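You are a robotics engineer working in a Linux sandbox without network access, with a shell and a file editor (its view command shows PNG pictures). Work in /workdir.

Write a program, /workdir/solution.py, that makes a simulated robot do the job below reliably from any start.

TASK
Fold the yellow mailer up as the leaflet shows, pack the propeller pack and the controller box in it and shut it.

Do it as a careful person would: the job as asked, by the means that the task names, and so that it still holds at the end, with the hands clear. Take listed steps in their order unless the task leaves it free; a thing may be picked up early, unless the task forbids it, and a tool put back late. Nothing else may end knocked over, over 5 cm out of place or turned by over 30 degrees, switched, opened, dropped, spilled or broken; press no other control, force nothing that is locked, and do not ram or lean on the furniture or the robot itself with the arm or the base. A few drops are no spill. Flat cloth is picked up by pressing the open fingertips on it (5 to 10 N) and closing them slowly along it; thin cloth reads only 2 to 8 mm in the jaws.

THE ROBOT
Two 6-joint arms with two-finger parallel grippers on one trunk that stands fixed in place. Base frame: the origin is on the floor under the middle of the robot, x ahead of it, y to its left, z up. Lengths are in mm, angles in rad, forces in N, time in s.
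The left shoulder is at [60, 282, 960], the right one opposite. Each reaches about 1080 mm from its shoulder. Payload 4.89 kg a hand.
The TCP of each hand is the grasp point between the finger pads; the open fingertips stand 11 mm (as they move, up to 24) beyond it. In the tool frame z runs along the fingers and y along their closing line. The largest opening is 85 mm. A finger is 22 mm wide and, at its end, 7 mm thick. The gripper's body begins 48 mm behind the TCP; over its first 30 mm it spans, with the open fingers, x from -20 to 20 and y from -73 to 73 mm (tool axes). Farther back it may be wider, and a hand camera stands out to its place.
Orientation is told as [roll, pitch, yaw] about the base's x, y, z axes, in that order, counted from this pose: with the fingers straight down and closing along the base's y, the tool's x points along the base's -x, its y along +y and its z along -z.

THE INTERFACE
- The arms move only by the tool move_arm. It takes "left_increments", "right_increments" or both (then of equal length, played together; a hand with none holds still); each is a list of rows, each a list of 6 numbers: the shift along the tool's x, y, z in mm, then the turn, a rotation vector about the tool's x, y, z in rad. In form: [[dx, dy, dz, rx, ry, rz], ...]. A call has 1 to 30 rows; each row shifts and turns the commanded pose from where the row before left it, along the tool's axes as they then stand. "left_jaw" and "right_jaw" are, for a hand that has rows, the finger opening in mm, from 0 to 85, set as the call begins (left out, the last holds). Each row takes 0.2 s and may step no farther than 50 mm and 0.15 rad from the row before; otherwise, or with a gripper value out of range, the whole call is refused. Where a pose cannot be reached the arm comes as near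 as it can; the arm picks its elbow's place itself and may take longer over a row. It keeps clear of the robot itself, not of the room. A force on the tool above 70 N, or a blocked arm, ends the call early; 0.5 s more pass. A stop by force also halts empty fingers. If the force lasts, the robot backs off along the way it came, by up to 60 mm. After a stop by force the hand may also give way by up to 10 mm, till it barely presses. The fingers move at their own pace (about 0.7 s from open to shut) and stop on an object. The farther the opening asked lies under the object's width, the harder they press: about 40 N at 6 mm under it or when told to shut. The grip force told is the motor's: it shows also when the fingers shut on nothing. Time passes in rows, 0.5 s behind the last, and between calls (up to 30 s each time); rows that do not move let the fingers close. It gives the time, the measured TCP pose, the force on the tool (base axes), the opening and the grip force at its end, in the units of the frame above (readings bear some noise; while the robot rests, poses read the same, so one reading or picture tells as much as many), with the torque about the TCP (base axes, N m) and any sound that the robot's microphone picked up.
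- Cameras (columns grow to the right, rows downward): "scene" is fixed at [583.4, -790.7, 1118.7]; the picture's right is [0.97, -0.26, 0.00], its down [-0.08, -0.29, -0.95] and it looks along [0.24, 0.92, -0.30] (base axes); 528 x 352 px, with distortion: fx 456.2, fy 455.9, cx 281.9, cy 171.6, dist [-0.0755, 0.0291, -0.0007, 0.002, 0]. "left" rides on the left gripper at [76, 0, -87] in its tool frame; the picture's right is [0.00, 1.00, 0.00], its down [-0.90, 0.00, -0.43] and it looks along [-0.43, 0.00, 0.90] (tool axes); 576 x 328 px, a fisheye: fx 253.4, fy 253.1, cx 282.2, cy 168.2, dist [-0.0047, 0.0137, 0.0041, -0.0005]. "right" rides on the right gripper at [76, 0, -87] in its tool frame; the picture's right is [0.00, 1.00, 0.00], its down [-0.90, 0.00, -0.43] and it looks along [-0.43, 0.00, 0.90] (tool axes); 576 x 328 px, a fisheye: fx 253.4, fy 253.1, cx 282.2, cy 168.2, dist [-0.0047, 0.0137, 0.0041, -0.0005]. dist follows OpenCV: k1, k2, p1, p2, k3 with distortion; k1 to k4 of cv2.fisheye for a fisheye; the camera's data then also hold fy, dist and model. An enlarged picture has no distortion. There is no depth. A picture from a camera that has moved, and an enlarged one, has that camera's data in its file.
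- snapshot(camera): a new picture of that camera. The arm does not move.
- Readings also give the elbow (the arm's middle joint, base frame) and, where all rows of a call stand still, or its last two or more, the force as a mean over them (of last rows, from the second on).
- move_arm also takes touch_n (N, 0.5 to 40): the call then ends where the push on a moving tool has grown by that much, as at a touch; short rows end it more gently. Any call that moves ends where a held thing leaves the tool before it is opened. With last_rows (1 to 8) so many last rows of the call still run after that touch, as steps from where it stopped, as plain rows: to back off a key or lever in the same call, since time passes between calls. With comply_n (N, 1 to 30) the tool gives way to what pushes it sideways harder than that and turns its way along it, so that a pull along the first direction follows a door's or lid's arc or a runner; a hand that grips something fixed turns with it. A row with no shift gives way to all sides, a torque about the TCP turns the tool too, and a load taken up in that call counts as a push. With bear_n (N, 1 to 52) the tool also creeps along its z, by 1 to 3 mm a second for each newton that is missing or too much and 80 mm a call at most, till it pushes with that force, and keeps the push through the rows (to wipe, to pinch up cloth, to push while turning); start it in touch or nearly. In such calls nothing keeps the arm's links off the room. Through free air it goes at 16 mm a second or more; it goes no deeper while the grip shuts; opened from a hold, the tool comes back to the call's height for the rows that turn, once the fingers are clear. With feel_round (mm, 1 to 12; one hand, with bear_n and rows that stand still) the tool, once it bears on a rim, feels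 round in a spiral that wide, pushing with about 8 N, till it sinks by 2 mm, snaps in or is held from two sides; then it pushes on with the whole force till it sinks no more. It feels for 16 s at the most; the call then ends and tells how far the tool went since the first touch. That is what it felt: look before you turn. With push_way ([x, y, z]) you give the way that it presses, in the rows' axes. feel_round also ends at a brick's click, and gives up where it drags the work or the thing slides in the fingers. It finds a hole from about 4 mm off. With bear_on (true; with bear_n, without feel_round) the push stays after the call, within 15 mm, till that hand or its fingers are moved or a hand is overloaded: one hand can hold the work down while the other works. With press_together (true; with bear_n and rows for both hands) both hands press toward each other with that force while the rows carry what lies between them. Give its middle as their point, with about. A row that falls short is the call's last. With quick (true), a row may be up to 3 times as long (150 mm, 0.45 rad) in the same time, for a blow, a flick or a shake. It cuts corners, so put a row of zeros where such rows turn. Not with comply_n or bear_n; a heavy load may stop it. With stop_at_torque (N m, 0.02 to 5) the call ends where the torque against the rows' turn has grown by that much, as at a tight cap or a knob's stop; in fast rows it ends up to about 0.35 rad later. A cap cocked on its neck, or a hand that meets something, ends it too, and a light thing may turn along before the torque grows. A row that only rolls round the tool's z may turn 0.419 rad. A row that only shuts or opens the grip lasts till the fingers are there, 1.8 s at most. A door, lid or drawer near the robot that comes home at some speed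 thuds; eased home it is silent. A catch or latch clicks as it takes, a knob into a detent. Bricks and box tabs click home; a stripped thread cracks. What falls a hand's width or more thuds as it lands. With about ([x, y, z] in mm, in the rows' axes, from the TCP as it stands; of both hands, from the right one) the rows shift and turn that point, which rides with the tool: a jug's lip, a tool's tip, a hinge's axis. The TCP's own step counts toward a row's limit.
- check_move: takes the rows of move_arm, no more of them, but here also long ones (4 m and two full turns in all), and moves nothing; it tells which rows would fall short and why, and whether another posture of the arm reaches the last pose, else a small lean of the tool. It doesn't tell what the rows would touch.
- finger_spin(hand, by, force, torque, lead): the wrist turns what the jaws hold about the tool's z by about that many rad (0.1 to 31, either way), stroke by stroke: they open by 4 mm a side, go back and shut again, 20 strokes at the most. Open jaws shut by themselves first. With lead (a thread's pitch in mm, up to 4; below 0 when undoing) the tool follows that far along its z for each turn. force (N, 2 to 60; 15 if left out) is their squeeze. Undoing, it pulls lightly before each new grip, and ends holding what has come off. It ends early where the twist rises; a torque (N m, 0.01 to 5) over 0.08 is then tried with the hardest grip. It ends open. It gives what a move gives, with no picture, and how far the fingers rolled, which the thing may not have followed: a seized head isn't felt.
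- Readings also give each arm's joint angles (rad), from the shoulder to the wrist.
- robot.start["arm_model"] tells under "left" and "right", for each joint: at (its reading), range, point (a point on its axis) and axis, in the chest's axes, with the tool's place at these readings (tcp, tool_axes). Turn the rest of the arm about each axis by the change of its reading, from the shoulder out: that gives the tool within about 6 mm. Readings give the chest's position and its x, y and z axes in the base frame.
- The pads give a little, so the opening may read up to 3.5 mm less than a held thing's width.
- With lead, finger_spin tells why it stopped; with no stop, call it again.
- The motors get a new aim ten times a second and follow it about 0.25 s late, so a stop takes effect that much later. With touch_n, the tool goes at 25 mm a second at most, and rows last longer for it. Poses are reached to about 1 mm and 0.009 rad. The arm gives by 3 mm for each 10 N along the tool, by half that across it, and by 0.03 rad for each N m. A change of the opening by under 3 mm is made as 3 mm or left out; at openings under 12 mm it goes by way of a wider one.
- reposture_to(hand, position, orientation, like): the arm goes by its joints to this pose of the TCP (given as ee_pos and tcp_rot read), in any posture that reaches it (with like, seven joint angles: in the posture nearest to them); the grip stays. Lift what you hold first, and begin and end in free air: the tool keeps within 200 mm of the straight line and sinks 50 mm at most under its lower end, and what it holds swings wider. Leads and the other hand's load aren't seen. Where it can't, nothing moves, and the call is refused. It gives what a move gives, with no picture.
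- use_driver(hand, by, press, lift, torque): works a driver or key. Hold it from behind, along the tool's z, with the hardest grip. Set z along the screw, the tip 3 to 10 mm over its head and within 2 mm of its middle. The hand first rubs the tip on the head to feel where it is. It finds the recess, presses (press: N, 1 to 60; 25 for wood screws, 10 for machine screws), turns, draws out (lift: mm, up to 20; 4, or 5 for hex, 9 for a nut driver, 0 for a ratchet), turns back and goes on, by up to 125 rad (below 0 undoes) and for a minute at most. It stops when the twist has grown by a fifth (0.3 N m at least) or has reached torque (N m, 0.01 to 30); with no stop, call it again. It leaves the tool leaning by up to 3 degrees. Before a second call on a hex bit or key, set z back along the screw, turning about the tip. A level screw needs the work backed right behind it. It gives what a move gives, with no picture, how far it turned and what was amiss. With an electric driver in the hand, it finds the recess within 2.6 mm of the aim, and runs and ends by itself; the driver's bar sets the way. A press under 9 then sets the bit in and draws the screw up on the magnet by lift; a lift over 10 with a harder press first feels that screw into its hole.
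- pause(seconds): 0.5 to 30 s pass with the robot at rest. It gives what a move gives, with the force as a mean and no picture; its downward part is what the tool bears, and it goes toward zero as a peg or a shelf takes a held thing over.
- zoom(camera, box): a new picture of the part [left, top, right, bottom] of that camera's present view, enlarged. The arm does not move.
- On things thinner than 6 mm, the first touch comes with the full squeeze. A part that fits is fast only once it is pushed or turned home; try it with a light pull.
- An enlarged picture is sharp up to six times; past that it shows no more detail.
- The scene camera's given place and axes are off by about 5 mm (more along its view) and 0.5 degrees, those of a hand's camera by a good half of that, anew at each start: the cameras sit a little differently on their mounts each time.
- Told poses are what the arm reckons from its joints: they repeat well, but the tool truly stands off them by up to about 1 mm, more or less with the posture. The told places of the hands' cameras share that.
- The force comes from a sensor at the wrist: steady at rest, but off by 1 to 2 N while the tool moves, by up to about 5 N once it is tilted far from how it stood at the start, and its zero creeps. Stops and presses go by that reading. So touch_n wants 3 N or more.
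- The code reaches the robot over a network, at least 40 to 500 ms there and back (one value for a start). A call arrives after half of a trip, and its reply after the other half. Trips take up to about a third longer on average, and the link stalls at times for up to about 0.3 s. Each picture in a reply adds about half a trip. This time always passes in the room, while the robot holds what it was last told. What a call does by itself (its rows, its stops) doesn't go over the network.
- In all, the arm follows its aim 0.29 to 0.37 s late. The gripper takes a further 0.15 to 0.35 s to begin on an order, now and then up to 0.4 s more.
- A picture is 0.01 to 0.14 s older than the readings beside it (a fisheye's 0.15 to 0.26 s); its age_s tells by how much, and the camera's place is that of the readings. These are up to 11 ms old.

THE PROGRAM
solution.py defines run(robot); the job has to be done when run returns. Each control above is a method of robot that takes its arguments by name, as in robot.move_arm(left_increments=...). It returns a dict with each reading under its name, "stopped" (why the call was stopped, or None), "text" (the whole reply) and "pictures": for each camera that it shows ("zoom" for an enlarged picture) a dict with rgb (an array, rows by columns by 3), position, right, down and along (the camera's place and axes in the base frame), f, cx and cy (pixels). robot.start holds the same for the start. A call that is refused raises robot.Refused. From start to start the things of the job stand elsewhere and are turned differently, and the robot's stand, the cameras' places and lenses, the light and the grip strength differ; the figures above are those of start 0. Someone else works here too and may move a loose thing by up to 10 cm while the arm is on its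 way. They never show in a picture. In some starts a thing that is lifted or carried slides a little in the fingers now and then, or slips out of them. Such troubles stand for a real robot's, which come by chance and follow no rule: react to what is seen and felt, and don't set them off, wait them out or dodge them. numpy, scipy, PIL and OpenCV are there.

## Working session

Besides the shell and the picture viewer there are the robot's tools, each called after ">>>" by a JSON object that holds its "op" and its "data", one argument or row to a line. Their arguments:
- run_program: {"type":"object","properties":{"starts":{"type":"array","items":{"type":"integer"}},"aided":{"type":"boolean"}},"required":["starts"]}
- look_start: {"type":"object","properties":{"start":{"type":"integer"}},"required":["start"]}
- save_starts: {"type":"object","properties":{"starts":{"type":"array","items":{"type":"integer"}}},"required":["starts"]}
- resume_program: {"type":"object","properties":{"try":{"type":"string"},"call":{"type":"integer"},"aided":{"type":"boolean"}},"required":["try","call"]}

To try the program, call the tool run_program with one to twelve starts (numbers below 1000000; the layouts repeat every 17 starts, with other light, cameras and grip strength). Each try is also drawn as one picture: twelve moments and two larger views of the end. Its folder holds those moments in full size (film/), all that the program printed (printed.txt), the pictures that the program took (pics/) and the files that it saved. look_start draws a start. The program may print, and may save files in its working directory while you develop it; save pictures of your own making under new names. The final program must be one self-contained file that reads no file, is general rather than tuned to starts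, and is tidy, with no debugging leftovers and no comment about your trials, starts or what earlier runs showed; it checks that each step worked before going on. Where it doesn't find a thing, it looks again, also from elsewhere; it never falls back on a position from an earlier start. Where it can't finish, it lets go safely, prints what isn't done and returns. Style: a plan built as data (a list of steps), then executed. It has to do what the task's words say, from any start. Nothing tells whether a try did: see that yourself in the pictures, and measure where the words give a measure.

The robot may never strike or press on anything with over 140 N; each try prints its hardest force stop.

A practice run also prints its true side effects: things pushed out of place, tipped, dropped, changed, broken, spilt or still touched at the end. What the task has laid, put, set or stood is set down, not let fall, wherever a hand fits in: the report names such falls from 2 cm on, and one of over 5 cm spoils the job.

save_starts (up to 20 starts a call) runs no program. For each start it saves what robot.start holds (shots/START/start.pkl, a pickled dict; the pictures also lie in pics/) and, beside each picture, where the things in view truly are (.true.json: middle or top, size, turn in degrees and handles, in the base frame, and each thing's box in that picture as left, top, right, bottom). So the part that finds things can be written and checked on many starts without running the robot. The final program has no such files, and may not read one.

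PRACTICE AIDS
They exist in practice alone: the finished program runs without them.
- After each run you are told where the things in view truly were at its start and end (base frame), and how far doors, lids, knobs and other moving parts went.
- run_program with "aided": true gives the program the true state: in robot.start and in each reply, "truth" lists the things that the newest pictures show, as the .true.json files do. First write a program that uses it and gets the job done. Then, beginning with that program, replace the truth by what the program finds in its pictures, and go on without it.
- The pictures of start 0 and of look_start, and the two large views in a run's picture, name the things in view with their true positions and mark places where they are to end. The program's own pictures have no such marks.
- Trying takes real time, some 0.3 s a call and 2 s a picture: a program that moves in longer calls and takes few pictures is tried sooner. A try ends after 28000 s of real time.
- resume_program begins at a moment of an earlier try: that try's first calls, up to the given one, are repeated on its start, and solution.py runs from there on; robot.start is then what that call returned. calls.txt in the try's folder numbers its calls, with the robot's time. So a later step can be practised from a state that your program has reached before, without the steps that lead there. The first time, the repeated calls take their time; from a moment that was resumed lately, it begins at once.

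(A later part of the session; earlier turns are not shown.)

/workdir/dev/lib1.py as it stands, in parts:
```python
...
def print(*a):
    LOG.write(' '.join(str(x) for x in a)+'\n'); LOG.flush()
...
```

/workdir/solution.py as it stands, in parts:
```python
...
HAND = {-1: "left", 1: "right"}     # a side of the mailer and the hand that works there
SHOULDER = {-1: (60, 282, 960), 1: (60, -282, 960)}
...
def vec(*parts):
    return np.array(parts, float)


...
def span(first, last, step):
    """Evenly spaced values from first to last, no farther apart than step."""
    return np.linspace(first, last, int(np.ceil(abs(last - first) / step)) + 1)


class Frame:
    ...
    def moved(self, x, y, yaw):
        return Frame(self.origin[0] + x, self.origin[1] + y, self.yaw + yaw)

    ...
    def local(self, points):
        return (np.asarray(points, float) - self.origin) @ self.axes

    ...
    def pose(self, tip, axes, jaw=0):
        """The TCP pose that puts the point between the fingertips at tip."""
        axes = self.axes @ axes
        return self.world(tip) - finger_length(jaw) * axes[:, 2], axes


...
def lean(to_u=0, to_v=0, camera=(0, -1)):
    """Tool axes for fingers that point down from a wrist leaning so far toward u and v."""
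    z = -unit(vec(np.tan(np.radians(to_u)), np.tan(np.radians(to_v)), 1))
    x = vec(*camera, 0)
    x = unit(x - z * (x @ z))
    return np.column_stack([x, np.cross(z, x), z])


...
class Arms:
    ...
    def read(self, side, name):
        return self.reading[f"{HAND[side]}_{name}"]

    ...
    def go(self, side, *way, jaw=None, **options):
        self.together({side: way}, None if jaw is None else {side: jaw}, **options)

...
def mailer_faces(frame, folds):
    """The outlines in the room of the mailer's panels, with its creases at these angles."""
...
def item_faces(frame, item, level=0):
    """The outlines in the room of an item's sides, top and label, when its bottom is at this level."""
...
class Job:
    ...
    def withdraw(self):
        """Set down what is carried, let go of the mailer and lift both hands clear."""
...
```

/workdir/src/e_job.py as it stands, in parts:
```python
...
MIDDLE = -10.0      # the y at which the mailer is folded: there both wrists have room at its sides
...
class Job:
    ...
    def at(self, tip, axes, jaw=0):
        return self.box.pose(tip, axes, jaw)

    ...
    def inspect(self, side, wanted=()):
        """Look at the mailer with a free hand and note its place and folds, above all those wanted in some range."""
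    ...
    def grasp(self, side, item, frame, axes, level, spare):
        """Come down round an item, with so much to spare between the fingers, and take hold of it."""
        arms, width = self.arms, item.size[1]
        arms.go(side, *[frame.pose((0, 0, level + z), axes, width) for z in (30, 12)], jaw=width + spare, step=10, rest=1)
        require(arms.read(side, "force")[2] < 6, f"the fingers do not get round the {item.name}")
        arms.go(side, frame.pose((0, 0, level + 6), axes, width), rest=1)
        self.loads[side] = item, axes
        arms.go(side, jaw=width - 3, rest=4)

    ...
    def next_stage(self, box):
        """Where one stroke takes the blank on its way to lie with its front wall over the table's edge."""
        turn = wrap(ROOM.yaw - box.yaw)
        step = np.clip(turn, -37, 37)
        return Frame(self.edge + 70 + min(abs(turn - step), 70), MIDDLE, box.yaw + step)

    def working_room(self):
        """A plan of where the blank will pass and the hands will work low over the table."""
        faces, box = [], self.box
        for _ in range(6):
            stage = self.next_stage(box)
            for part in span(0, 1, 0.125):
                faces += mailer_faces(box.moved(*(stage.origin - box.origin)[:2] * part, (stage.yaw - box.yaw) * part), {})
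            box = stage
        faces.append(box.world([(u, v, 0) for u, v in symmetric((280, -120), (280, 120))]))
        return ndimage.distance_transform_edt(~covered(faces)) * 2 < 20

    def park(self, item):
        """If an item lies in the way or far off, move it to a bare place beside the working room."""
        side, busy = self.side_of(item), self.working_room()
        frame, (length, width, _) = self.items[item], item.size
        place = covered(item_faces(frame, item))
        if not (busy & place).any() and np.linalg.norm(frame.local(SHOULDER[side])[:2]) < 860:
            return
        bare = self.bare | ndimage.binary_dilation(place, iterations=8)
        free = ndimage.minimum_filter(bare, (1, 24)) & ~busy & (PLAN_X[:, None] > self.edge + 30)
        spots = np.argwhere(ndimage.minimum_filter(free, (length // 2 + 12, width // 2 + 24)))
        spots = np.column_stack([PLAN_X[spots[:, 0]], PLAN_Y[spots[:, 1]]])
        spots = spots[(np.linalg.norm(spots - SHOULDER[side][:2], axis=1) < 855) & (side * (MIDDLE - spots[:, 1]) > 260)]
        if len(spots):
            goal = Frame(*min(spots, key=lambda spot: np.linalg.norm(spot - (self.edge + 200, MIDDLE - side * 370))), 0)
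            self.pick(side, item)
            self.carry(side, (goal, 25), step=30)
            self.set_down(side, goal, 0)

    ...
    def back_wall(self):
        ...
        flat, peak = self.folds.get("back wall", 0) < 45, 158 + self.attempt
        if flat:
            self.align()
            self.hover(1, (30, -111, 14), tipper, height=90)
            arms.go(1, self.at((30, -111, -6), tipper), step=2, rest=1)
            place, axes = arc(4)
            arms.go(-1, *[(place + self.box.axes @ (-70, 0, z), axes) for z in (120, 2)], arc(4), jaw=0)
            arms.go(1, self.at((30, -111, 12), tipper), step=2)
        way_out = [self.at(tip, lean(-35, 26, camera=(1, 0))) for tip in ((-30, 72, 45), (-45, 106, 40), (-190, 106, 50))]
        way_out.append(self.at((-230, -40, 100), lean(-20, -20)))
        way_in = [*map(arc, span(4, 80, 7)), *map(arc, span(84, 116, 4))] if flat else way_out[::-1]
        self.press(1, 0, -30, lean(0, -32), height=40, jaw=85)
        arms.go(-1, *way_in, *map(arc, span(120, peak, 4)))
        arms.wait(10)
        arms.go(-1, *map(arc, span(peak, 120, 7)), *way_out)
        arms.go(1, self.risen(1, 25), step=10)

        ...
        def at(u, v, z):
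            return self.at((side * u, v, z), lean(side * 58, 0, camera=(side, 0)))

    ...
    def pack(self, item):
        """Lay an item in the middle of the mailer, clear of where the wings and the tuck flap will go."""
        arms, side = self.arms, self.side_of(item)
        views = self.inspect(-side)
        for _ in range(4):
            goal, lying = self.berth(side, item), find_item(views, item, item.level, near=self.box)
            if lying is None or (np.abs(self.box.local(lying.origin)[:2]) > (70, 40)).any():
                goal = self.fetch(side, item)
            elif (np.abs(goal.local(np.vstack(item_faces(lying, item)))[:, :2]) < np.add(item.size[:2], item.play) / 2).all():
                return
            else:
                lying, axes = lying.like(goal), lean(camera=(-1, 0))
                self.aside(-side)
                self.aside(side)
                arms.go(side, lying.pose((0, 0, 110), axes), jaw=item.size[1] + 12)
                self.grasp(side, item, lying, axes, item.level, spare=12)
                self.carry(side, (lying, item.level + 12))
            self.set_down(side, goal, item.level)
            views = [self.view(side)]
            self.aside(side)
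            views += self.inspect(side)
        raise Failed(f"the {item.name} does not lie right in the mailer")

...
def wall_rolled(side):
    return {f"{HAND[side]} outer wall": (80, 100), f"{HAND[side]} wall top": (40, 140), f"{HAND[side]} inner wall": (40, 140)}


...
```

```bash
cd /workdir; cat src/c_shapes.py src/d_eyes.py
```

```text
# ---------------------------------------------------------------- the things

def symmetric(*half):
    return [*half, *[(-u, v) for u, v in reversed(half)]]


def blank_panels():
    """For each panel: the one it hangs on, its way out from their crease, and its flat outline."""
    panels = {
        "floor": (None, (0, 0), symmetric((88.3, -51.5), (88.3, 51.5))),
        "front wall": ("floor", (0, -1), symmetric((85, -51.5), (85, -113))),
        "back wall": ("floor", (0, 1), symmetric((85, 51.5), (85, 114.3))),
        "lid": ("back wall", (0, 1), symmetric((77.3, 114.3), (77.3, 214))),
        "tuck flap": ("lid", (0, 1), symmetric((75, 214), (72.5, 253), (67, 265), (56, 270))),
    }
    ear = [(85, 55), (130.5, 55), (130.5, 96), (109, 111), (85, 111)]
    for side, name in HAND.items():
        for part, parent, outline in (
                ("front ear", "front wall", [(u, -v) for u, v in ear]),
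                ("back ear", "back wall", ear),
                ("outer wall", "floor", [(88.3, -51.5), (151.2, -51.5), (151.2, 51.5), (88.3, 51.5)]),
                ("wall top", f"{name} outer wall", [(151.2, -50), (158.2, -50), (158.2, 50), (151.2, 50)]),
                ("inner wall", f"{name} wall top", [(158.2, -48), (216.5, -45), (216.5, 45), (158.2, 48)]),
                ("wing", "lid", [(77.3, 117), (96, 123), (116, 139), (130, 162), (130, 188), (77.3, 207)])):
            panels[f"{name} {part}"] = parent, (side, 0), [(side * u, v) for u, v in outline]
    return panels


PANELS = blank_panels()
# In the mailer an item lies at its level, v and turn, and may take up its play more than its own length and width.
Item = namedtuple("Item", "name colour size level v turn play")
CONTROLLER = Item("controller box", "blue", (70, 52, 18), CARD, 2, 90, (18, 30))
PROPELLERS = Item("propeller pack", "green", (132, 46, 17), CARD + 18, -7, 0, (13, 24))
LABEL = (-0.41, 0.16)       # across an item's top, in widths from its middle: a white label between coloured bands


def ring(corners):
    """An outline with points along its edges, which a fisheye bends."""
    corners = np.asarray(corners, float)
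    return np.vstack([corners[i - 1] + np.outer(np.arange(4) / 4, corner - corners[i - 1])
                      for i, corner in enumerate(corners)])


def mailer_faces(frame, folds):
    """The outlines in the room of the mailer's panels, with its creases at these angles."""
    poses, faces = {None: (frame.world((0, 0, CARD / 2)), frame.axes)}, []
    for name, (parent, way, outline) in PANELS.items():
        origin, axes = poses[parent]
        flat, way = np.pad(ring(outline), ((0, 0), (0, 1))), vec(*way, 0)
        if folds.get(name):
            crease, turn = way * min(flat @ way), rot(np.cross(way, Z), folds[name])
            origin, axes = origin + axes @ (crease - turn @ crease), axes @ turn
        poses[name] = origin, axes
        faces += [origin + (flat + offset * Z) @ axes.T for offset in (-CARD / 2, 0, CARD / 2)]
    return faces


def item_faces(frame, item, level=0):
    """The outlines in the room of an item's sides, top and label, when its bottom is at this level."""
    length, width, height = item.size
    corners = [(u * length / 2, v * width / 2) for u, v in ((1, 1), (-1, 1), (-1, -1), (1, -1))]
    sides = [[(*corners[i - 1], 0), (*corner, 0), (*corner, height), (*corners[i - 1], height)]
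             for i, corner in enumerate(corners)]
    top = [(u, v, height) for u, v in corners]
    label = [(u, LABEL[int(v > 0)] * width, height) for u, v in corners]
    return [frame.world(ring(face) + level * Z) for face in (*sides, top, label)]


# ---------------------------------------------------------------- the eyes

PLAN_X, PLAN_Y = np.arange(450, 1150, 2.0), np.arange(-560, 720, 2.0)     # the grid of a plan of the table


def ramp(values, low, high):
    return np.clip((values - low) / (high - low), 0, 1)


class View:
    """A picture from a hand's fisheye: how much of each colour its pixels hold, and where things show in it."""

    def __init__(self, picture, mount):
        self.picture, self.mount = picture, mount
        rgb = picture["rgb"].astype(np.float32)
        least = rgb.min(axis=2)
        red, green, blue = np.moveaxis(rgb / np.median(rgb[least >= np.percentile(least, 90)], axis=0), 2, 0)
        total = red + green + blue + 0.15
        self.share = {"yellow": ramp((np.minimum(red, green) - blue) / total, 0.07, 0.17),
                      "green": ramp((green - np.maximum(red, blue)) / total, 0.02, 0.08),
                      "blue": ramp((blue - np.maximum(red, green)) / total, 0.03, 0.10)}
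        coloured = np.maximum.reduce(list(self.share.values()))
        self.share["white"] = ramp(np.minimum.reduce([red, green, blue]), 0.42, 0.55) * (1 - coloured)
        # What is dark may be a hand that hides things, and the items may hide the mailer that they lie in.
        self.known = dict.fromkeys(self.share, np.maximum(ramp(total, 1.2, 1.6), coloured))
        items = cv2.morphologyEx(self.share["green"] + self.share["blue"], cv2.MORPH_CLOSE, np.ones((31, 31))) > 0.5
        self.known["yellow"] = np.maximum(self.known["white"] * ~items, self.share["yellow"])
        self.share["yellow"][ndimage.binary_erosion(ndimage.binary_fill_holes(self.share["yellow"] > 0.5))] = 1

    def project(self, points):
        picture = self.picture
        axes = np.column_stack([picture[name] for name in ("right", "down", "along")])
        seen = (np.asarray(points) - picture["position"]) @ axes - self.mount[:3]
        seen = seen @ Rotation.from_rotvec(self.mount[3:], degrees=True).as_matrix()
        radius = np.hypot(seen[..., 0], seen[..., 1]) + 1e-9
        angle = np.arctan2(radius, seen[..., 2])
        bent = angle * np.polyval([*picture["dist"][3::-1], 1], angle ** 2) / radius
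        return seen[..., :2] * bent[..., None] * (picture["f"], picture["fy"]) + (picture["cx"], picture["cy"])

    def draw(self, faces):
        """How much of each pixel these faces would cover."""
        drawn, corners = np.zeros_like(self.share["white"]), self.project(np.vstack(faces))
        low = np.clip(corners.min(axis=0) - 1, 0, np.subtract(drawn.shape[::-1], 1)).astype(int)
        high = np.clip(corners.max(axis=0) + 2, low + 1, drawn.shape[::-1]).astype(int)
        fine = np.zeros((high - low)[::-1] * 4, np.uint8)
        corners = np.round(((corners - low) * 4 + 1.5) * 16).astype(np.int32)
        for face in np.split(corners, np.cumsum([len(face) for face in faces[:-1]])):
            cv2.fillPoly(fine, [face], 255, shift=4)
        drawn[low[1]:high[1], low[0]:high[0]] = cv2.resize(fine, None, fx=0.25, fy=0.25, interpolation=cv2.INTER_AREA)
        return drawn / 255

    def plan(self, layer, height):
        """A layer of the picture as it would lie at this height over the table."""
        x, y = np.meshgrid(PLAN_X, PLAN_Y, indexing="ij")
        pixels = self.project(np.dstack([x, y, np.full_like(x, TABLE + height)])).astype(np.float32)
        return cv2.remap(layer, pixels, None, cv2.INTER_LINEAR)


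def plan_of(views, colour, height=0):
    """How much of a colour these views show at each place over the table."""
    known = sum(view.plan(view.known[colour], height) for view in views)
    return sum(view.plan(view.known[colour] * view.share[colour], height) for view in views) / (known + 0.1)


def covered(faces):
    """The places of a plan that lie under these faces."""
    plan = np.zeros((len(PLAN_X), len(PLAN_Y)), np.uint8)
    for face in faces:
        cv2.fillPoly(plan, [np.int32((face[:, 1::-1] - (PLAN_Y[0], PLAN_X[0])) / 2)], 1)
    return plan > 0


def patches(plan):
    """The points (x, y) of each patch in a plan, the largest first."""
    labels, count = ndimage.label(plan)
    found = [np.argwhere(labels == label) for label in range(1, count + 1)]
    return [np.column_stack([PLAN_X[cells[:, 0]], PLAN_Y[cells[:, 1]]]) for cells in sorted(found, key=len)[::-1]]


def differences(views, drawings, colour):
    """Pictures of drawing less colour; glare and print take colour from an item, so a lack counts little there."""
    gaps = [view.known[colour] * (drawn - view.share[colour]) for view, drawn in zip(views, drawings)]
    return gaps if colour == "yellow" else [np.minimum(gap, 0.35 * gap) for gap in gaps]


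def misfit(views, drawings, colour):
    return sum(np.abs(gap).sum() for gap in differences(views, drawings, colour))


def agreement(views, drawings, colour):
    """Of what can be seen at and round the drawn thing, the part where the drawings and the colour agree."""
    right = wrong = 0
    for view, drawn, gap in zip(views, drawings, differences(views, drawings, colour)):
        right += (view.known[colour] * np.minimum(drawn, view.share[colour])).sum()
        wrong += (np.abs(gap) * cv2.dilate(drawn, np.ones((15, 15)))).sum()
    return right / (right + wrong + 50)


def fit(errors_at, spread, blurs=(10, 5, 5, 2.5, 2.5, 1.2, 1.2)):
    """The offsets, each of about its spread at most, that make the pictures from errors_at(offsets) least."""
    spread = np.asarray(spread, float)
    offsets, probes = np.zeros(len(spread)), np.diag(np.minimum(spread, 1.5))

    def blurred(offsets, blur):
        pictures = [cv2.GaussianBlur(picture, (0, 0), blur) for picture in errors_at(offsets)]
        return np.concatenate([picture[::2, ::2].ravel() for picture in pictures])

    for blur in blurs:
        errors = blurred(offsets, blur)
        slopes = np.array([(blurred(offsets + probe / 2, blur) - blurred(offsets - probe / 2, blur)) / probe.max()
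                           for probe in probes])
        weighted, prior = slopes / (1 + (errors / 0.3) ** 2), np.diag(0.5 / spread ** 2)
        offsets -= np.linalg.solve(weighted @ slopes.T + prior, weighted @ errors + prior @ offsets)
    return offsets


def mailer_drawings(views, frame, folds):
    faces = mailer_faces(frame, folds)
    return [view.draw(faces) for view in views]


def mailer_misfit(views, frame, folds):
    return misfit(views, mailer_drawings(views, frame, folds), "yellow")


def fit_mailer(views, guess, folds, loose=()):
    """The mailer's frame and folds, fitted from a guess; only the loose folds may change."""
    def state(offsets):
        return guess.moved(*offsets[:3]), {**folds, **{name: folds[name] + offset
                                                       for name, offset in zip(loose, offsets[3:])}}

    return state(fit(lambda offsets: differences(views, mailer_drawings(views, *state(offsets)), "yellow"),
                     [40, 40, 15] + [8] * len(loose)))


def find_blank(views):
    """The frame of the flat blank, or None."""
    for patch in patches(plan_of(views, "yellow", CARD) > 0.5)[:2]:
        guesses = [Frame(*patch.mean(axis=0), yaw).slid(-48 * Y) for yaw in range(0, 360, 8)]
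        frame, _ = fit_mailer(views, min(guesses, key=lambda guess: mailer_misfit(views, guess, {})), {})
        if agreement(views, mailer_drawings(views, frame, {}), "yellow") > 0.85:
            return frame
    return None


def follow_mailer(views, frame, folds, doubted):
    """The frame and folds of a mailer that was last seen about so, or None; the doubted folds may be anything."""
    loose = [name for name in ("back wall", "lid", "front wall") if name in folds and name not in doubted] + doubted
    shifts = span(-100, 100, 25)
    for guesses in ([frame], [frame.moved(x, y, yaw) for x in shifts for y in shifts for yaw in (-20, 0, 20)]):
        place, angles = min(guesses, key=lambda guess: mailer_misfit(views, guess, folds)), dict(folds)
        for _ in range(2):
            for name in doubted:    # of angles that look alike, the one nearest to the expected is taken
                angles[name] = min([angles[name], *range(-40, 131, 10)], key=lambda angle: abs(angle - folds[name])
                                   + mailer_misfit(views, place, {**angles, name: angle}))
            place, angles = fit_mailer(views, place, angles, loose)
        if agreement(views, mailer_drawings(views, place, angles), "yellow") > 0.88:
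            return place, angles
    return None


def item_drawings(views, frame, item, level):
    faces = item_faces(frame, item, level)
    return [view.draw(faces) - view.draw(faces[-1:]) for view in views]


def find_item(views, item, level=0, near=None):
    """The frame of an item that lies flat at about this level, anywhere or near some frame, or None."""
    length, width, height = item.size
    plan = plan_of(views, item.colour, level + height / 2)
    if near:
        plan *= np.hypot(PLAN_X[:, None] - near.origin[0], PLAN_Y - near.origin[1]) < 110
    grid = np.dstack(np.meshgrid(*[np.arange(-50, 51) * 2.0] * 2, [TABLE], indexing="ij"))
    matches = []
    for yaw in range(0, 180, 10):
        beyond = (np.abs(Frame(0, 0, yaw).local(grid)) - (length / 2, width / 2, 1e3)).max(axis=2)
        score = cv2.filter2D(plan, -1, np.select([beyond < 3, beyond < 20], [1.0, -1.0]))
        row, column = np.unravel_index(score.argmax(), score.shape)
        matches.append((score.max(), PLAN_X[row], PLAN_Y[column], yaw))
    guesses = [Frame(*max(matches)[1:]).moved(0, 0, turn) for turn in range(0, 360, 90)]
    for way in (Y, X):
        guesses = [min((guess.slid(way * far) for guess in guesses for far in span(-24, 24, 4)),
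                       key=lambda frame: misfit(views, item_drawings(views, frame, item, level), item.colour))]

    def errors(offsets):
        return differences(views, item_drawings(views, guesses[0].moved(*offsets), item, level), item.colour)

    frame = guesses[0].moved(*fit(errors, (20, 20, 20), blurs=(4, 3, 2, 1.2, 1.2)))
    return frame if agreement(views, item_drawings(views, frame, item, level), item.colour) > 0.5 else None


def find_edge(views):
    """The x of the table's near edge, where the dark floor gives way to white, or None."""
    white = sum(view.plan(view.share["white"], 0) for view in views)
    rise = np.diff(white[:, np.abs(PLAN_Y) < 400].mean(axis=1), prepend=np.inf) / len(views)
    rise = ndimage.gaussian_filter1d(np.clip(rise, 0, None), 1)
    near = np.abs(PLAN_X - PLAN_X[rise.argmax()]) < 7
    return np.average(PLAN_X[near], weights=rise[near]) if rise[near].sum() > 0.2 else None


def calibrate(views, frame):
    """Fit how the cameras sit on the hands to these views of the flat blank; gives the blank's frame."""
    mounts = list({id(view.mount): view.mount for view in views}.values())

    def errors(offsets):
        for mount, values in zip(mounts, np.split(offsets[3:], len(mounts))):
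            mount[:] = values * (1, 1, 1, 0.2, 0.2, 0.2)
        return differences(views, mailer_drawings(views, frame.moved(*offsets[:3]), {}), "yellow")

    offsets = fit(errors, [20, 20, 10] + [2, 2, 2, 1.2, 1.2, 1.2] * len(mounts), blurs=(3, 1.5, 1.2))
    errors(offsets)
    return frame.moved(*offsets[:3])
```

```bash
cd /workdir; python3 - <<'EOF'
p='src/e_job.py'
s=open(p).read()
def rep(a,b):
    global s
    assert s.count(a)==1,(a,s.count(a)); s=s.replace(a,b)
rep('''        arms.go(side, *[frame.pose((0, 0, level + z), axes, width) for z in (30, 12)], jaw=width + spare, step=10, rest=1)
''','''        way = [frame.pose((0, 0, level + z), axes, width) for z in (30, 12)]
        arms.go(side, *way, jaw=width + spare, step=10, rest=1)
''')
rep('''            stage = self.next_stage(box)
            for part in span(0, 1, 0.125):
                faces += mailer_faces(box.moved(*(stage.origin - box.origin)[:2] * part, (stage.yaw - box.yaw) * part), {})
''','''            stage = self.next_stage(box)
            stroke = vec(*(stage.origin - box.origin)[:2], stage.yaw - box.yaw)
            for part in span(0, 1, 0.125):
                faces += mailer_faces(box.moved(*stroke * part), {})
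''')
rep('''        spots = spots[(np.linalg.norm(spots - SHOULDER[side][:2], axis=1) < 855) & (side * (MIDDLE - spots[:, 1]) > 260)]
''','''        in_reach = np.linalg.norm(spots - SHOULDER[side][:2], axis=1) < 855
        spots = spots[in_reach & (side * (MIDDLE - spots[:, 1]) > 260)]
''')
rep('''        way_out = [self.at(tip, lean(-35, 26, camera=(1, 0))) for tip in ((-30, 72, 45), (-45, 106, 40), (-190, 106, 50))]
''','''        way_out = [self.at(tip, lean(-35, 26, camera=(1, 0)))
                   for tip in ((-30, 72, 45), (-45, 106, 40), (-190, 106, 50))]
''')
rep('''        views = self.inspect(-side)
        for _ in range(4):
''','''        views, room = self.inspect(-side), np.add(item.size[:2], item.play) / 2
        for _ in range(4):
''')
rep('''            elif (np.abs(goal.local(np.vstack(item_faces(lying, item)))[:, :2]) < np.add(item.size[:2], item.play) / 2).all():
''','''            elif (np.abs(goal.local(np.vstack(item_faces(lying, item)))[:, :2]) < room).all():
''')
rep('''    return {f"{HAND[side]} outer wall": (80, 100), f"{HAND[side]} wall top": (40, 140), f"{HAND[side]} inner wall": (40, 140)}
''','''    parts = {"outer wall": (80, 100), "wall top": (40, 140), "inner wall": (40, 140)}
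    return {f"{HAND[side]} {part}": angles for part, angles in parts.items()}
''')
open(p,'w').write(s)
EOF
awk 'length>120{print FILENAME": "FNR": "length}' src/*.py; cat src/*.py > solution.py; cp solution.py clean_v8.py; python3 -c "import ast;ast.parse(open('solution.py').read())"; python3 -m pyflakes solution.py 2>&1 | head; cat dev/mk.py; cat runs/072_start206/printed.txt
```

```text
python3.13: No module named pyflakes
"""mk.py [RUNDIR-prefix STATE] < script : builds a dev solution.py (e.g. mk.py 036_start3 12)"""
import sys,glob,pickle,re,pickletools
src=''.join(open(f).read() for f in sorted(glob.glob('src/*.py')))
state=b''; p={}
if len(sys.argv)>1:
    d=glob.glob(f'runs/{sys.argv[1]}*')[0]; start=int(d.split('start')[1].split('_')[0])
    p=dict(pickle.load(open(f'shots/{start%17}/start.pkl','rb'))['pictures']['scene']); p['shape']=p.pop('rgb').shape[:2]
    state=open(f'{d}/state_{sys.argv[2]}.pkl','rb').read()
    print(d,'resume call',[a for o,a,_ in pickletools.genops(state) if o.name.startswith('BININT')][0])
open('solution.py','w').write(src+open('dev/harness.py').read()+f'\nSCENE={pickle.dumps(p)!r}\nSTATE={state!r}\n'+sys.stdin.read())
Trouble with 'fold the tuck flap': the fingers missed the tuck flap
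Trouble with 'fold the tuck flap': the mailer does not look as it should
Trouble with 'fold the tuck flap': the mailer does not look as it should
Trouble with 'fold the tuck flap': the mailer does not look as it should
Not done: fold the tuck flap; fold the right wing; fold the left wing; shut the lid
```

```bash
cd /workdir; sed -n 250,262p runs/072_start206/calls.txt | cut -c1-160; cat src/*.py > solution.py; cat >> solution.py <<'EOF'


def run(robot):
    j = Job(robot)
    print({s: j.arms.read(s, "grip_width") for s in HAND})
    j.withdraw()
    print({s: j.arms.read(s, "grip_width") for s in HAND})
EOF
```

```text
250 607.5 s move_arm
251 608.8 s move_arm
252 611.1 s move_arm
253 612.4 s move_arm
254 613.7 s move_arm
255 616.4 s move_arm
256 619.1 s move_arm
257 622.4 s move_arm
258 628.9 s move_arm
259 629.8 s move_arm
260 631.6 s move_arm
261 632.7 s move_arm
262 633.8 s move_arm
```

>>> {"op": "resume_program", "data": {
  "try": "072_start206",
  "call": 258
}}

```text
start 206: the program ran to its end; ended at 641 s after 7 calls; force stops 0; side effects: none; picture: runs/074_start206/film.png
truly, at the start (base frame, mm): yellow mailer middle [797.0, -49.0, 752.0], turned -2.0 degrees; propeller pack middle [733.0, 333.0, 758.0], turned -6.0 degrees; yellow mailer inside top [798.0, -45.0, 753.0], turned -2.0 degrees; controller box middle [862.0, -325.0, 759.0], turned -41.0 degrees; yellow mailer left lid wing middle [704.0, 119.0, 752.0], turned to -0.0 degrees (shut 90.0, open 0.0); yellow mailer tuck flap middle [807.0, 193.0, 752.0], turned to 0.0 degrees (shut 90.0, open 0.0); yellow mailer left back ear middle [693.0, 37.0, 752.0], turned to -0.0 degrees (shut 90.0, open 0.0); yellow mailer lid middle [804.0, 115.0, 752.0], turned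 to 0.0 degrees (shut 90.0, open 0.0); yellow mailer left front ear middle [687.0, -126.0, 752.0], turned to -0.0 degrees (shut 90.0, open 0.0); yellow mailer back wall middle [801.0, 34.0, 752.0], turned to -0.1 degrees (shut 90.0, open 0.0); yellow mailer left inner wall middle [609.0, -42.0, 752.0], turned to -0.0 degrees (shut 90.0, open 0.0); yellow mailer left wall top middle [643.0, -43.0, 752.0], turned to -0.0 degrees (shut 90.0, open 0.0); red plug middle [651.0, -453.0, 757.0], turned 0.0 degrees; yellow mailer left outer wall middle [678.0, -44.0, 752.0], turned to -0.0 degrees (shut 90.0, open 0.0); yellow mailer front wall middle [794.0, -132.0, 752.0], turned to -0.0 degrees (shut 90.0, open 0.0); yellow plug middle [714.0, -460.0, 756.0], turned 0.0 degrees
truly, at the end (base frame, mm): yellow mailer middle [680.0, -10.0, 751.0], turned -90.0 degrees; propeller pack middle [672.0, -9.0, 779.0], turned -91.0 degrees; yellow mailer inside top [684.0, -10.0, 753.0], turned -90.0 degrees; controller box middle [683.0, -11.0, 762.0], turned 1.0 degrees; yellow mailer tuck flap middle [770.0, -10.0, 936.0], turned to 8.0 degrees (shut 90.0, open 0.0); yellow mailer right lid wing middle [748.0, -110.0, 861.0], turned to 0.0 degrees (shut 90.0, open 0.0); yellow mailer right wall top middle [679.0, -95.0, 814.0], turned to 92.1 degrees (shut 90.0, open 0.0); yellow mailer lid middle [748.0, -10.0, 862.0], turned to -19.6 degrees (shut 90.0, open 0.0); yellow mailer left lid wing middle [748.0, 90.0, 861.0], turned to 0.1 degrees (shut 90.0, open 0.0); yellow mailer right outer wall middle [679.0, -98.0, 783.0], turned to 89.6 degrees (shut 90.0, open 0.0); yellow mailer right inner wall middle [679.0, -91.0, 784.0], turned to 87.2 degrees (shut 90.0, open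 0.0); yellow mailer right back ear middle [708.0, -95.0, 782.0], turned to 89.4 degrees (shut 90.0, open 0.0); yellow mailer left wall top middle [680.0, 76.0, 814.0], turned to 92.7 degrees (shut 90.0, open 0.0); yellow mailer front wall middle [629.0, -9.0, 783.0], turned to 90.4 degrees (shut 90.0, open 0.0)
truly, parts that move: yellow mailer left lid wing turns from 90 (shut) to 0 (open) degrees: -0 at the start, -0 to 0.1 on the way, 0.1 at the end; yellow mailer tuck flap turns from 90 (shut) to 0 (open) degrees: 0 at the start, 0 to 19.2 on the way, 8 at the end; yellow mailer left back ear turns from 90 (shut) to 0 (open) degrees: -0 at the start, -0 to 89.5 on the way, 89.5 at the end; yellow mailer lid turns from 90 (shut) to 0 (open) degrees: 0 at the start, -19.6 to 0 on the way, -19.6 at the end; yellow mailer left front ear turns from 90 (shut) to 0 (open) degrees: -0 at the start, -0 to -0 on the way, -0 at the end; yellow mailer back wall turns from 90 (shut) to 0 (open) degrees: -0.1 at the start, -0.1 to 90 on the way, 90 at the end; yellow mailer left inner wall turns from 90 (shut) to 0 (open) degrees: -0 at the start, -0 to 86.6 on the way, 86.6 at the end; yellow mailer left wall top turns from 90 (shut) to 0 (open) degrees: -0 at the start, -0 to 92.7 on the way, 92.7 at the end
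{-1: 3.2, 1: 8.7}
{-1: 23.9, 1: 23.9}
```

```bash
cd /workdir; cat src/*.py > solution.py; cmp solution.py clean_v8.py && echo same
```

```text
same
```

>>> {"op": "run_program", "data": {
  "starts": [306,307,308,309,310,311,312,313,314,315,316,317]
}}

```text
start 306: the program ran to its end; ended at 850 s after 340 calls; force stops 0; side effects: none; picture: runs/075_start306/film.png
truly, at the start (base frame, mm): yellow mailer middle [730.0, -10.0, 752.0], turned -122.0 degrees; propeller pack middle [948.0, 307.0, 758.0], turned 28.0 degrees; yellow mailer inside top [733.0, -12.0, 753.0], turned -122.0 degrees; controller box middle [778.0, -283.0, 759.0], turned 90.0 degrees; yellow mailer right inner wall middle [629.0, -170.0, 752.0], turned to -0.0 degrees (shut 90.0, open 0.0); yellow mailer right wall top middle [647.0, -141.0, 752.0], turned to -0.0 degrees (shut 90.0, open 0.0); yellow mailer right outer wall middle [666.0, -111.0, 752.0], turned to 0.0 degrees (shut 90.0, open 0.0); yellow mailer right front ear middle [603.0, -57.0, 752.0], turned to -0.0 degrees (shut 90.0, open 0.0); yellow mailer right back ear middle [741.0, -144.0, 752.0], turned to -0.0 degrees (shut 90.0, open 0.0); yellow mailer right lid wing middle [815.0, -182.0, 752.0], turned to -0.0 degrees (shut 90.0, open 0.0); yellow mailer front wall middle [660.0, 34.0, 752.0], turned to -0.0 degrees (shut 90.0, open 0.0); yellow mailer back wall middle [800.0, -54.0, 752.0], turned to -0.0 degrees (shut 90.0, open 0.0); red plug middle [651.0, -503.0, 757.0], turned 0.0 degrees; yellow mailer lid middle [869.0, -97.0, 752.0], turned to -0.0 degrees (shut 90.0, open 0.0); yellow plug middle [714.0, -510.0, 756.0], turned 0.0 degrees
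truly, at the end (base frame, mm): yellow mailer middle [682.0, -8.0, 751.0], turned -88.0 degrees; propeller pack middle [677.0, -9.0, 779.0], turned -89.0 degrees; yellow mailer inside top [686.0, -8.0, 753.0], turned -88.0 degrees; controller box middle [687.0, -8.0, 762.0], turned -177.0 degrees; yellow mailer right wall top middle [685.0, -93.0, 814.0], turned to 91.7 degrees (shut 90.0, open 0.0); yellow mailer right lid wing middle [686.0, -85.0, 789.0], turned to 89.8 degrees (shut 90.0, open 0.0); yellow mailer right outer wall middle [685.0, -96.0, 783.0], turned to 89.6 degrees (shut 90.0, open 0.0); yellow mailer right inner wall middle [685.0, -89.0, 784.0], turned to 87.6 degrees (shut 90.0, open 0.0); yellow mailer lid middle [682.0, -8.0, 812.0], turned to 91.4 degrees (shut 90.0, open 0.0); yellow mailer left wall top middle [679.0, 77.0, 814.0], turned to 93.1 degrees (shut 90.0, open 0.0); yellow mailer front wall middle [630.0, -10.0, 783.0], turned to 89.2 degrees (shut 90.0, open 0.0); yellow mailer tuck flap middle [633.0, -10.0, 782.0], turned to 88.2 degrees (shut 90.0, open 0.0)
truly, parts that move: yellow mailer right inner wall turns from 90 (shut) to 0 (open) degrees: -0 at the start, -0 to 110.4 on the way, 87.6 at the end; yellow mailer right wall top turns from 90 (shut) to 0 (open) degrees: -0 at the start, -0 to 93.7 on the way, 91.7 at the end; yellow mailer right outer wall turns from 90 (shut) to 0 (open) degrees: 0 at the start, 0 to 90.5 on the way, 89.6 at the end; yellow mailer right front ear turns from 90 (shut) to 0 (open) degrees: -0 at the start, -23.4 to 165.3 on the way, 89.4 at the end; yellow mailer right back ear turns from 90 (shut) to 0 (open) degrees: -0 at the start, -63.5 to 156.2 on the way, 89.5 at the end; yellow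 mailer right lid wing turns from 90 (shut) to 0 (open) degrees: -0 at the start, -0 to 161.4 on the way, 89.8 at the end; yellow mailer front wall turns from 90 (shut) to 0 (open) degrees: -0 at the start, -2.5 to 144.8 on the way, 89.2 at the end; yellow mailer back wall turns from 90 (shut) to 0 (open) degrees: -0 at the start, -0.1 to 156.5 on the way, 91.2 at the end
The mailer is packed and shut.

start 307: the program ran to its end; ended at 930 s after 379 calls; force stops 0; side effects: none; picture: runs/075_start307/film.png
truly, at the start (base frame, mm): yellow mailer middle [807.0, 186.0, 752.0], turned -152.0 degrees; propeller pack middle [815.0, 440.0, 758.0], turned 110.0 degrees; yellow mailer inside top [809.0, 182.0, 753.0], turned -152.0 degrees; controller box middle [677.0, -147.0, 759.0], turned -51.0 degrees; yellow mailer right inner wall middle [640.0, 98.0, 752.0], turned to -0.0 degrees (shut 90.0, open 0.0); yellow mailer right wall top middle [670.0, 114.0, 752.0], turned to -0.0 degrees (shut 90.0, open 0.0); yellow mailer right back ear middle [749.0, 64.0, 752.0], turned to -0.0 degrees (shut 90.0, open 0.0); yellow mailer right lid wing middle [794.0, -6.0, 752.0], turned to -0.0 degrees (shut 90.0, open 0.0); yellow mailer right outer wall middle [701.0, 130.0, 752.0], turned to 0.0 degrees (shut 90.0, open 0.0); yellow mailer right front ear middle [674.0, 208.0, 752.0], turned to -0.0 degrees (shut 90.0, open 0.0); red plug middle [651.0, -403.0, 757.0], turned 0.0 degrees; yellow mailer back wall middle [845.0, 112.0, 752.0], turned to -0.0 degrees (shut 90.0, open 0.0); yellow mailer lid middle [883.0, 40.0, 752.0], turned to -0.0 degrees (shut 90.0, open 0.0); yellow plug middle [714.0, -410.0, 756.0], turned 0.0 degrees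; yellow mailer tuck flap middle [919.0, -28.0, 751.0], turned to 0.0 degrees (shut 90.0, open 0.0)
truly, at the end (base frame, mm): yellow mailer middle [689.0, -14.0, 751.0], turned -89.0 degrees; propeller pack middle [683.0, -16.0, 779.0], turned 90.0 degrees; yellow mailer inside top [693.0, -14.0, 753.0], turned -89.0 degrees; controller box middle [693.0, -13.0, 762.0], turned 1.0 degrees; yellow mailer right wall top middle [690.0, -99.0, 814.0], turned to 92.6 degrees (shut 90.0, open 0.0); yellow mailer right lid wing middle [691.0, -91.0, 789.0], turned to 89.1 degrees (shut 90.0, open 0.0); yellow mailer right outer wall middle [690.0, -102.0, 783.0], turned to 89.6 degrees (shut 90.0, open 0.0); yellow mailer right inner wall middle [690.0, -95.0, 784.0], turned to 86.7 degrees (shut 90.0, open 0.0); yellow mailer lid middle [689.0, -14.0, 812.0], turned to 91.5 degrees (shut 90.0, open 0.0); yellow mailer front wall middle [637.0, -15.0, 783.0], turned to 89.2 degrees (shut 90.0, open 0.0); yellow mailer tuck flap middle [640.0, -15.0, 782.0], turned to 88.1 degrees (shut 90.0, open 0.0); yellow mailer left wall top middle [688.0, 71.0, 814.0], turned to 90.5 degrees (shut 90.0, open 0.0)
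truly, parts that move: yellow mailer right inner wall turns from 90 (shut) to 0 (open) degrees: -0 at the start, -0 to 108.8 on the way, 86.7 at the end; yellow mailer right wall top turns from 90 (shut) to 0 (open) degrees: -0 at the start, -0 to 99.4 on the way, 92.6 at the end; yellow mailer right back ear turns from 90 (shut) to 0 (open) degrees: -0 at the start, -61.6 to 156.4 on the way, 89.5 at the end; yellow mailer right lid wing turns from 90 (shut) to 0 (open) degrees: -0 at the start, -0 to 160 on the way, 89.1 at the end; yellow mailer right outer wall turns from 90 (shut) to 0 (open) degrees: 0 at the start, -0.1 to 90.4 on the way, 89.6 at the end; yellow mailer right front ear turns from 90 (shut) to 0 (open) degrees: -0 at the start, -27.9 to 165.4 on the way, 89.4 at the end; yellow mailer back wall turns from 90 (shut) to 0 (open) degrees: -0 at the start, -0.4 to 155.9 on the way, 91.2 at the end; yellow mailer lid turns from 90 (shut) to 0 (open) degrees: -0 at the start, -49.6 to 91.5 on the way, 91.5 at the end
Trouble with 'move the controller box out of the way': the controller box is not in the fingers
Trouble with 'move the controller box out of the way': stopped in row 7 (right hand): the held thing left the tool; the commanded pose is now the measured one
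The mailer is packed and shut.

start 308: the program ran to its end; ended at 924 s after 330 calls; force stops 0; side effects: none; picture: runs/075_start308/film.png
truly, at the start (base frame, mm): yellow mailer middle [797.0, -49.0, 752.0], turned -2.0 degrees; propeller pack middle [732.0, 334.0, 758.0], turned -6.0 degrees; yellow mailer inside top [798.0, -45.0, 753.0], turned -2.0 degrees; controller box middle [862.0, -325.0, 759.0], turned -41.0 degrees; red plug middle [651.0, -452.0, 757.0], turned 0.0 degrees; yellow plug middle [715.0, -460.0, 756.0], turned 0.0 degrees; yellow mailer left lid wing middle [704.0, 119.0, 752.0], turned to -0.0 degrees (shut 90.0, open 0.0); yellow mailer left back ear middle [693.0, 37.0, 752.0], turned to -0.0 degrees (shut 90.0, open 0.0); yellow mailer tuck flap middle [807.0, 193.0, 752.0], turned to 0.0 degrees (shut 90.0, open 0.0); yellow mailer left front ear middle [687.0, -126.0, 752.0], turned to -0.0 degrees (shut 90.0, open 0.0); yellow mailer lid middle [804.0, 115.0, 752.0], turned to 0.0 degrees (shut 90.0, open 0.0); yellow mailer front wall middle [794.0, -132.0, 752.0], turned to -0.0 degrees (shut 90.0, open 0.0); yellow mailer back wall middle [801.0, 34.0, 752.0], turned to -0.1 degrees (shut 90.0, open 0.0); yellow mailer left inner wall middle [609.0, -41.0, 752.0], turned to -0.0 degrees (shut 90.0, open 0.0); yellow mailer left wall top middle [643.0, -43.0, 752.0], turned to -0.0 degrees (shut 90.0, open 0.0); yellow mailer left outer wall middle [678.0, -44.0, 752.0], turned to -0.0 degrees (shut 90.0, open 0.0)
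truly, at the end (base frame, mm): yellow mailer middle [693.0, -14.0, 751.0], turned -90.0 degrees; propeller pack middle [688.0, -13.0, 779.0], turned -91.0 degrees; yellow mailer inside top [697.0, -14.0, 753.0], turned -90.0 degrees; controller box middle [696.0, -16.0, 762.0], turned 0.0 degrees; yellow mailer right wall top middle [692.0, -100.0, 814.0], turned to 92.1 degrees (shut 90.0, open 0.0); yellow mailer right lid wing middle [694.0, -91.0, 789.0], turned to 91.6 degrees (shut 90.0, open 0.0); yellow mailer right outer wall middle [692.0, -103.0, 783.0], turned to 89.6 degrees (shut 90.0, open 0.0); yellow mailer right inner wall middle [692.0, -96.0, 784.0], turned to 87.2 degrees (shut 90.0, open 0.0); yellow mailer lid middle [693.0, -14.0, 812.0], turned to 91.4 degrees (shut 90.0, open 0.0); yellow mailer front wall middle [641.0, -14.0, 783.0], turned to 89.2 degrees (shut 90.0, open 0.0); yellow mailer tuck flap middle [644.0, -14.0, 782.0], turned to 88.3 degrees (shut 90.0, open 0.0); yellow mailer left wall top middle [693.0, 71.0, 814.0], turned to 91.4 degrees (shut 90.0, open 0.0)
truly, parts that move: yellow mailer left lid wing turns from 90 (shut) to 0 (open) degrees: -0 at the start, -0 to 159 on the way, 89 at the end; yellow mailer left back ear turns from 90 (shut) to 0 (open) degrees: -0 at the start, -55.7 to 157.6 on the way, 89.5 at the end; yellow mailer tuck flap turns from 90 (shut) to 0 (open) degrees: 0 at the start, 0 to 157 on the way, 88.3 at the end; yellow mailer left front ear turns from 90 (shut) to 0 (open) degrees: -0 at the start, -26.6 to 164.3 on the way, 89.5 at the end; yellow mailer lid turns from 90 (shut) to 0 (open) degrees: 0 at the start, -48.6 to 91.5 on the way, 91.4 at the end; yellow mailer front wall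 turns from 90 (shut) to 0 (open) degrees: -0 at the start, -3 to 146 on the way, 89.2 at the end; yellow mailer back wall turns from 90 (shut) to 0 (open) degrees: -0.1 at the start, -0.4 to 154.1 on the way, 91.2 at the end; yellow mailer left inner wall turns from 90 (shut) to 0 (open) degrees: -0 at the start, -0 to 109.5 on the way, 87.9 at the end
The mailer is packed and shut.

start 309: the program ran to its end; ended at 880 s after 360 calls; force stops 0; side effects: none; picture: runs/075_start309/film.png
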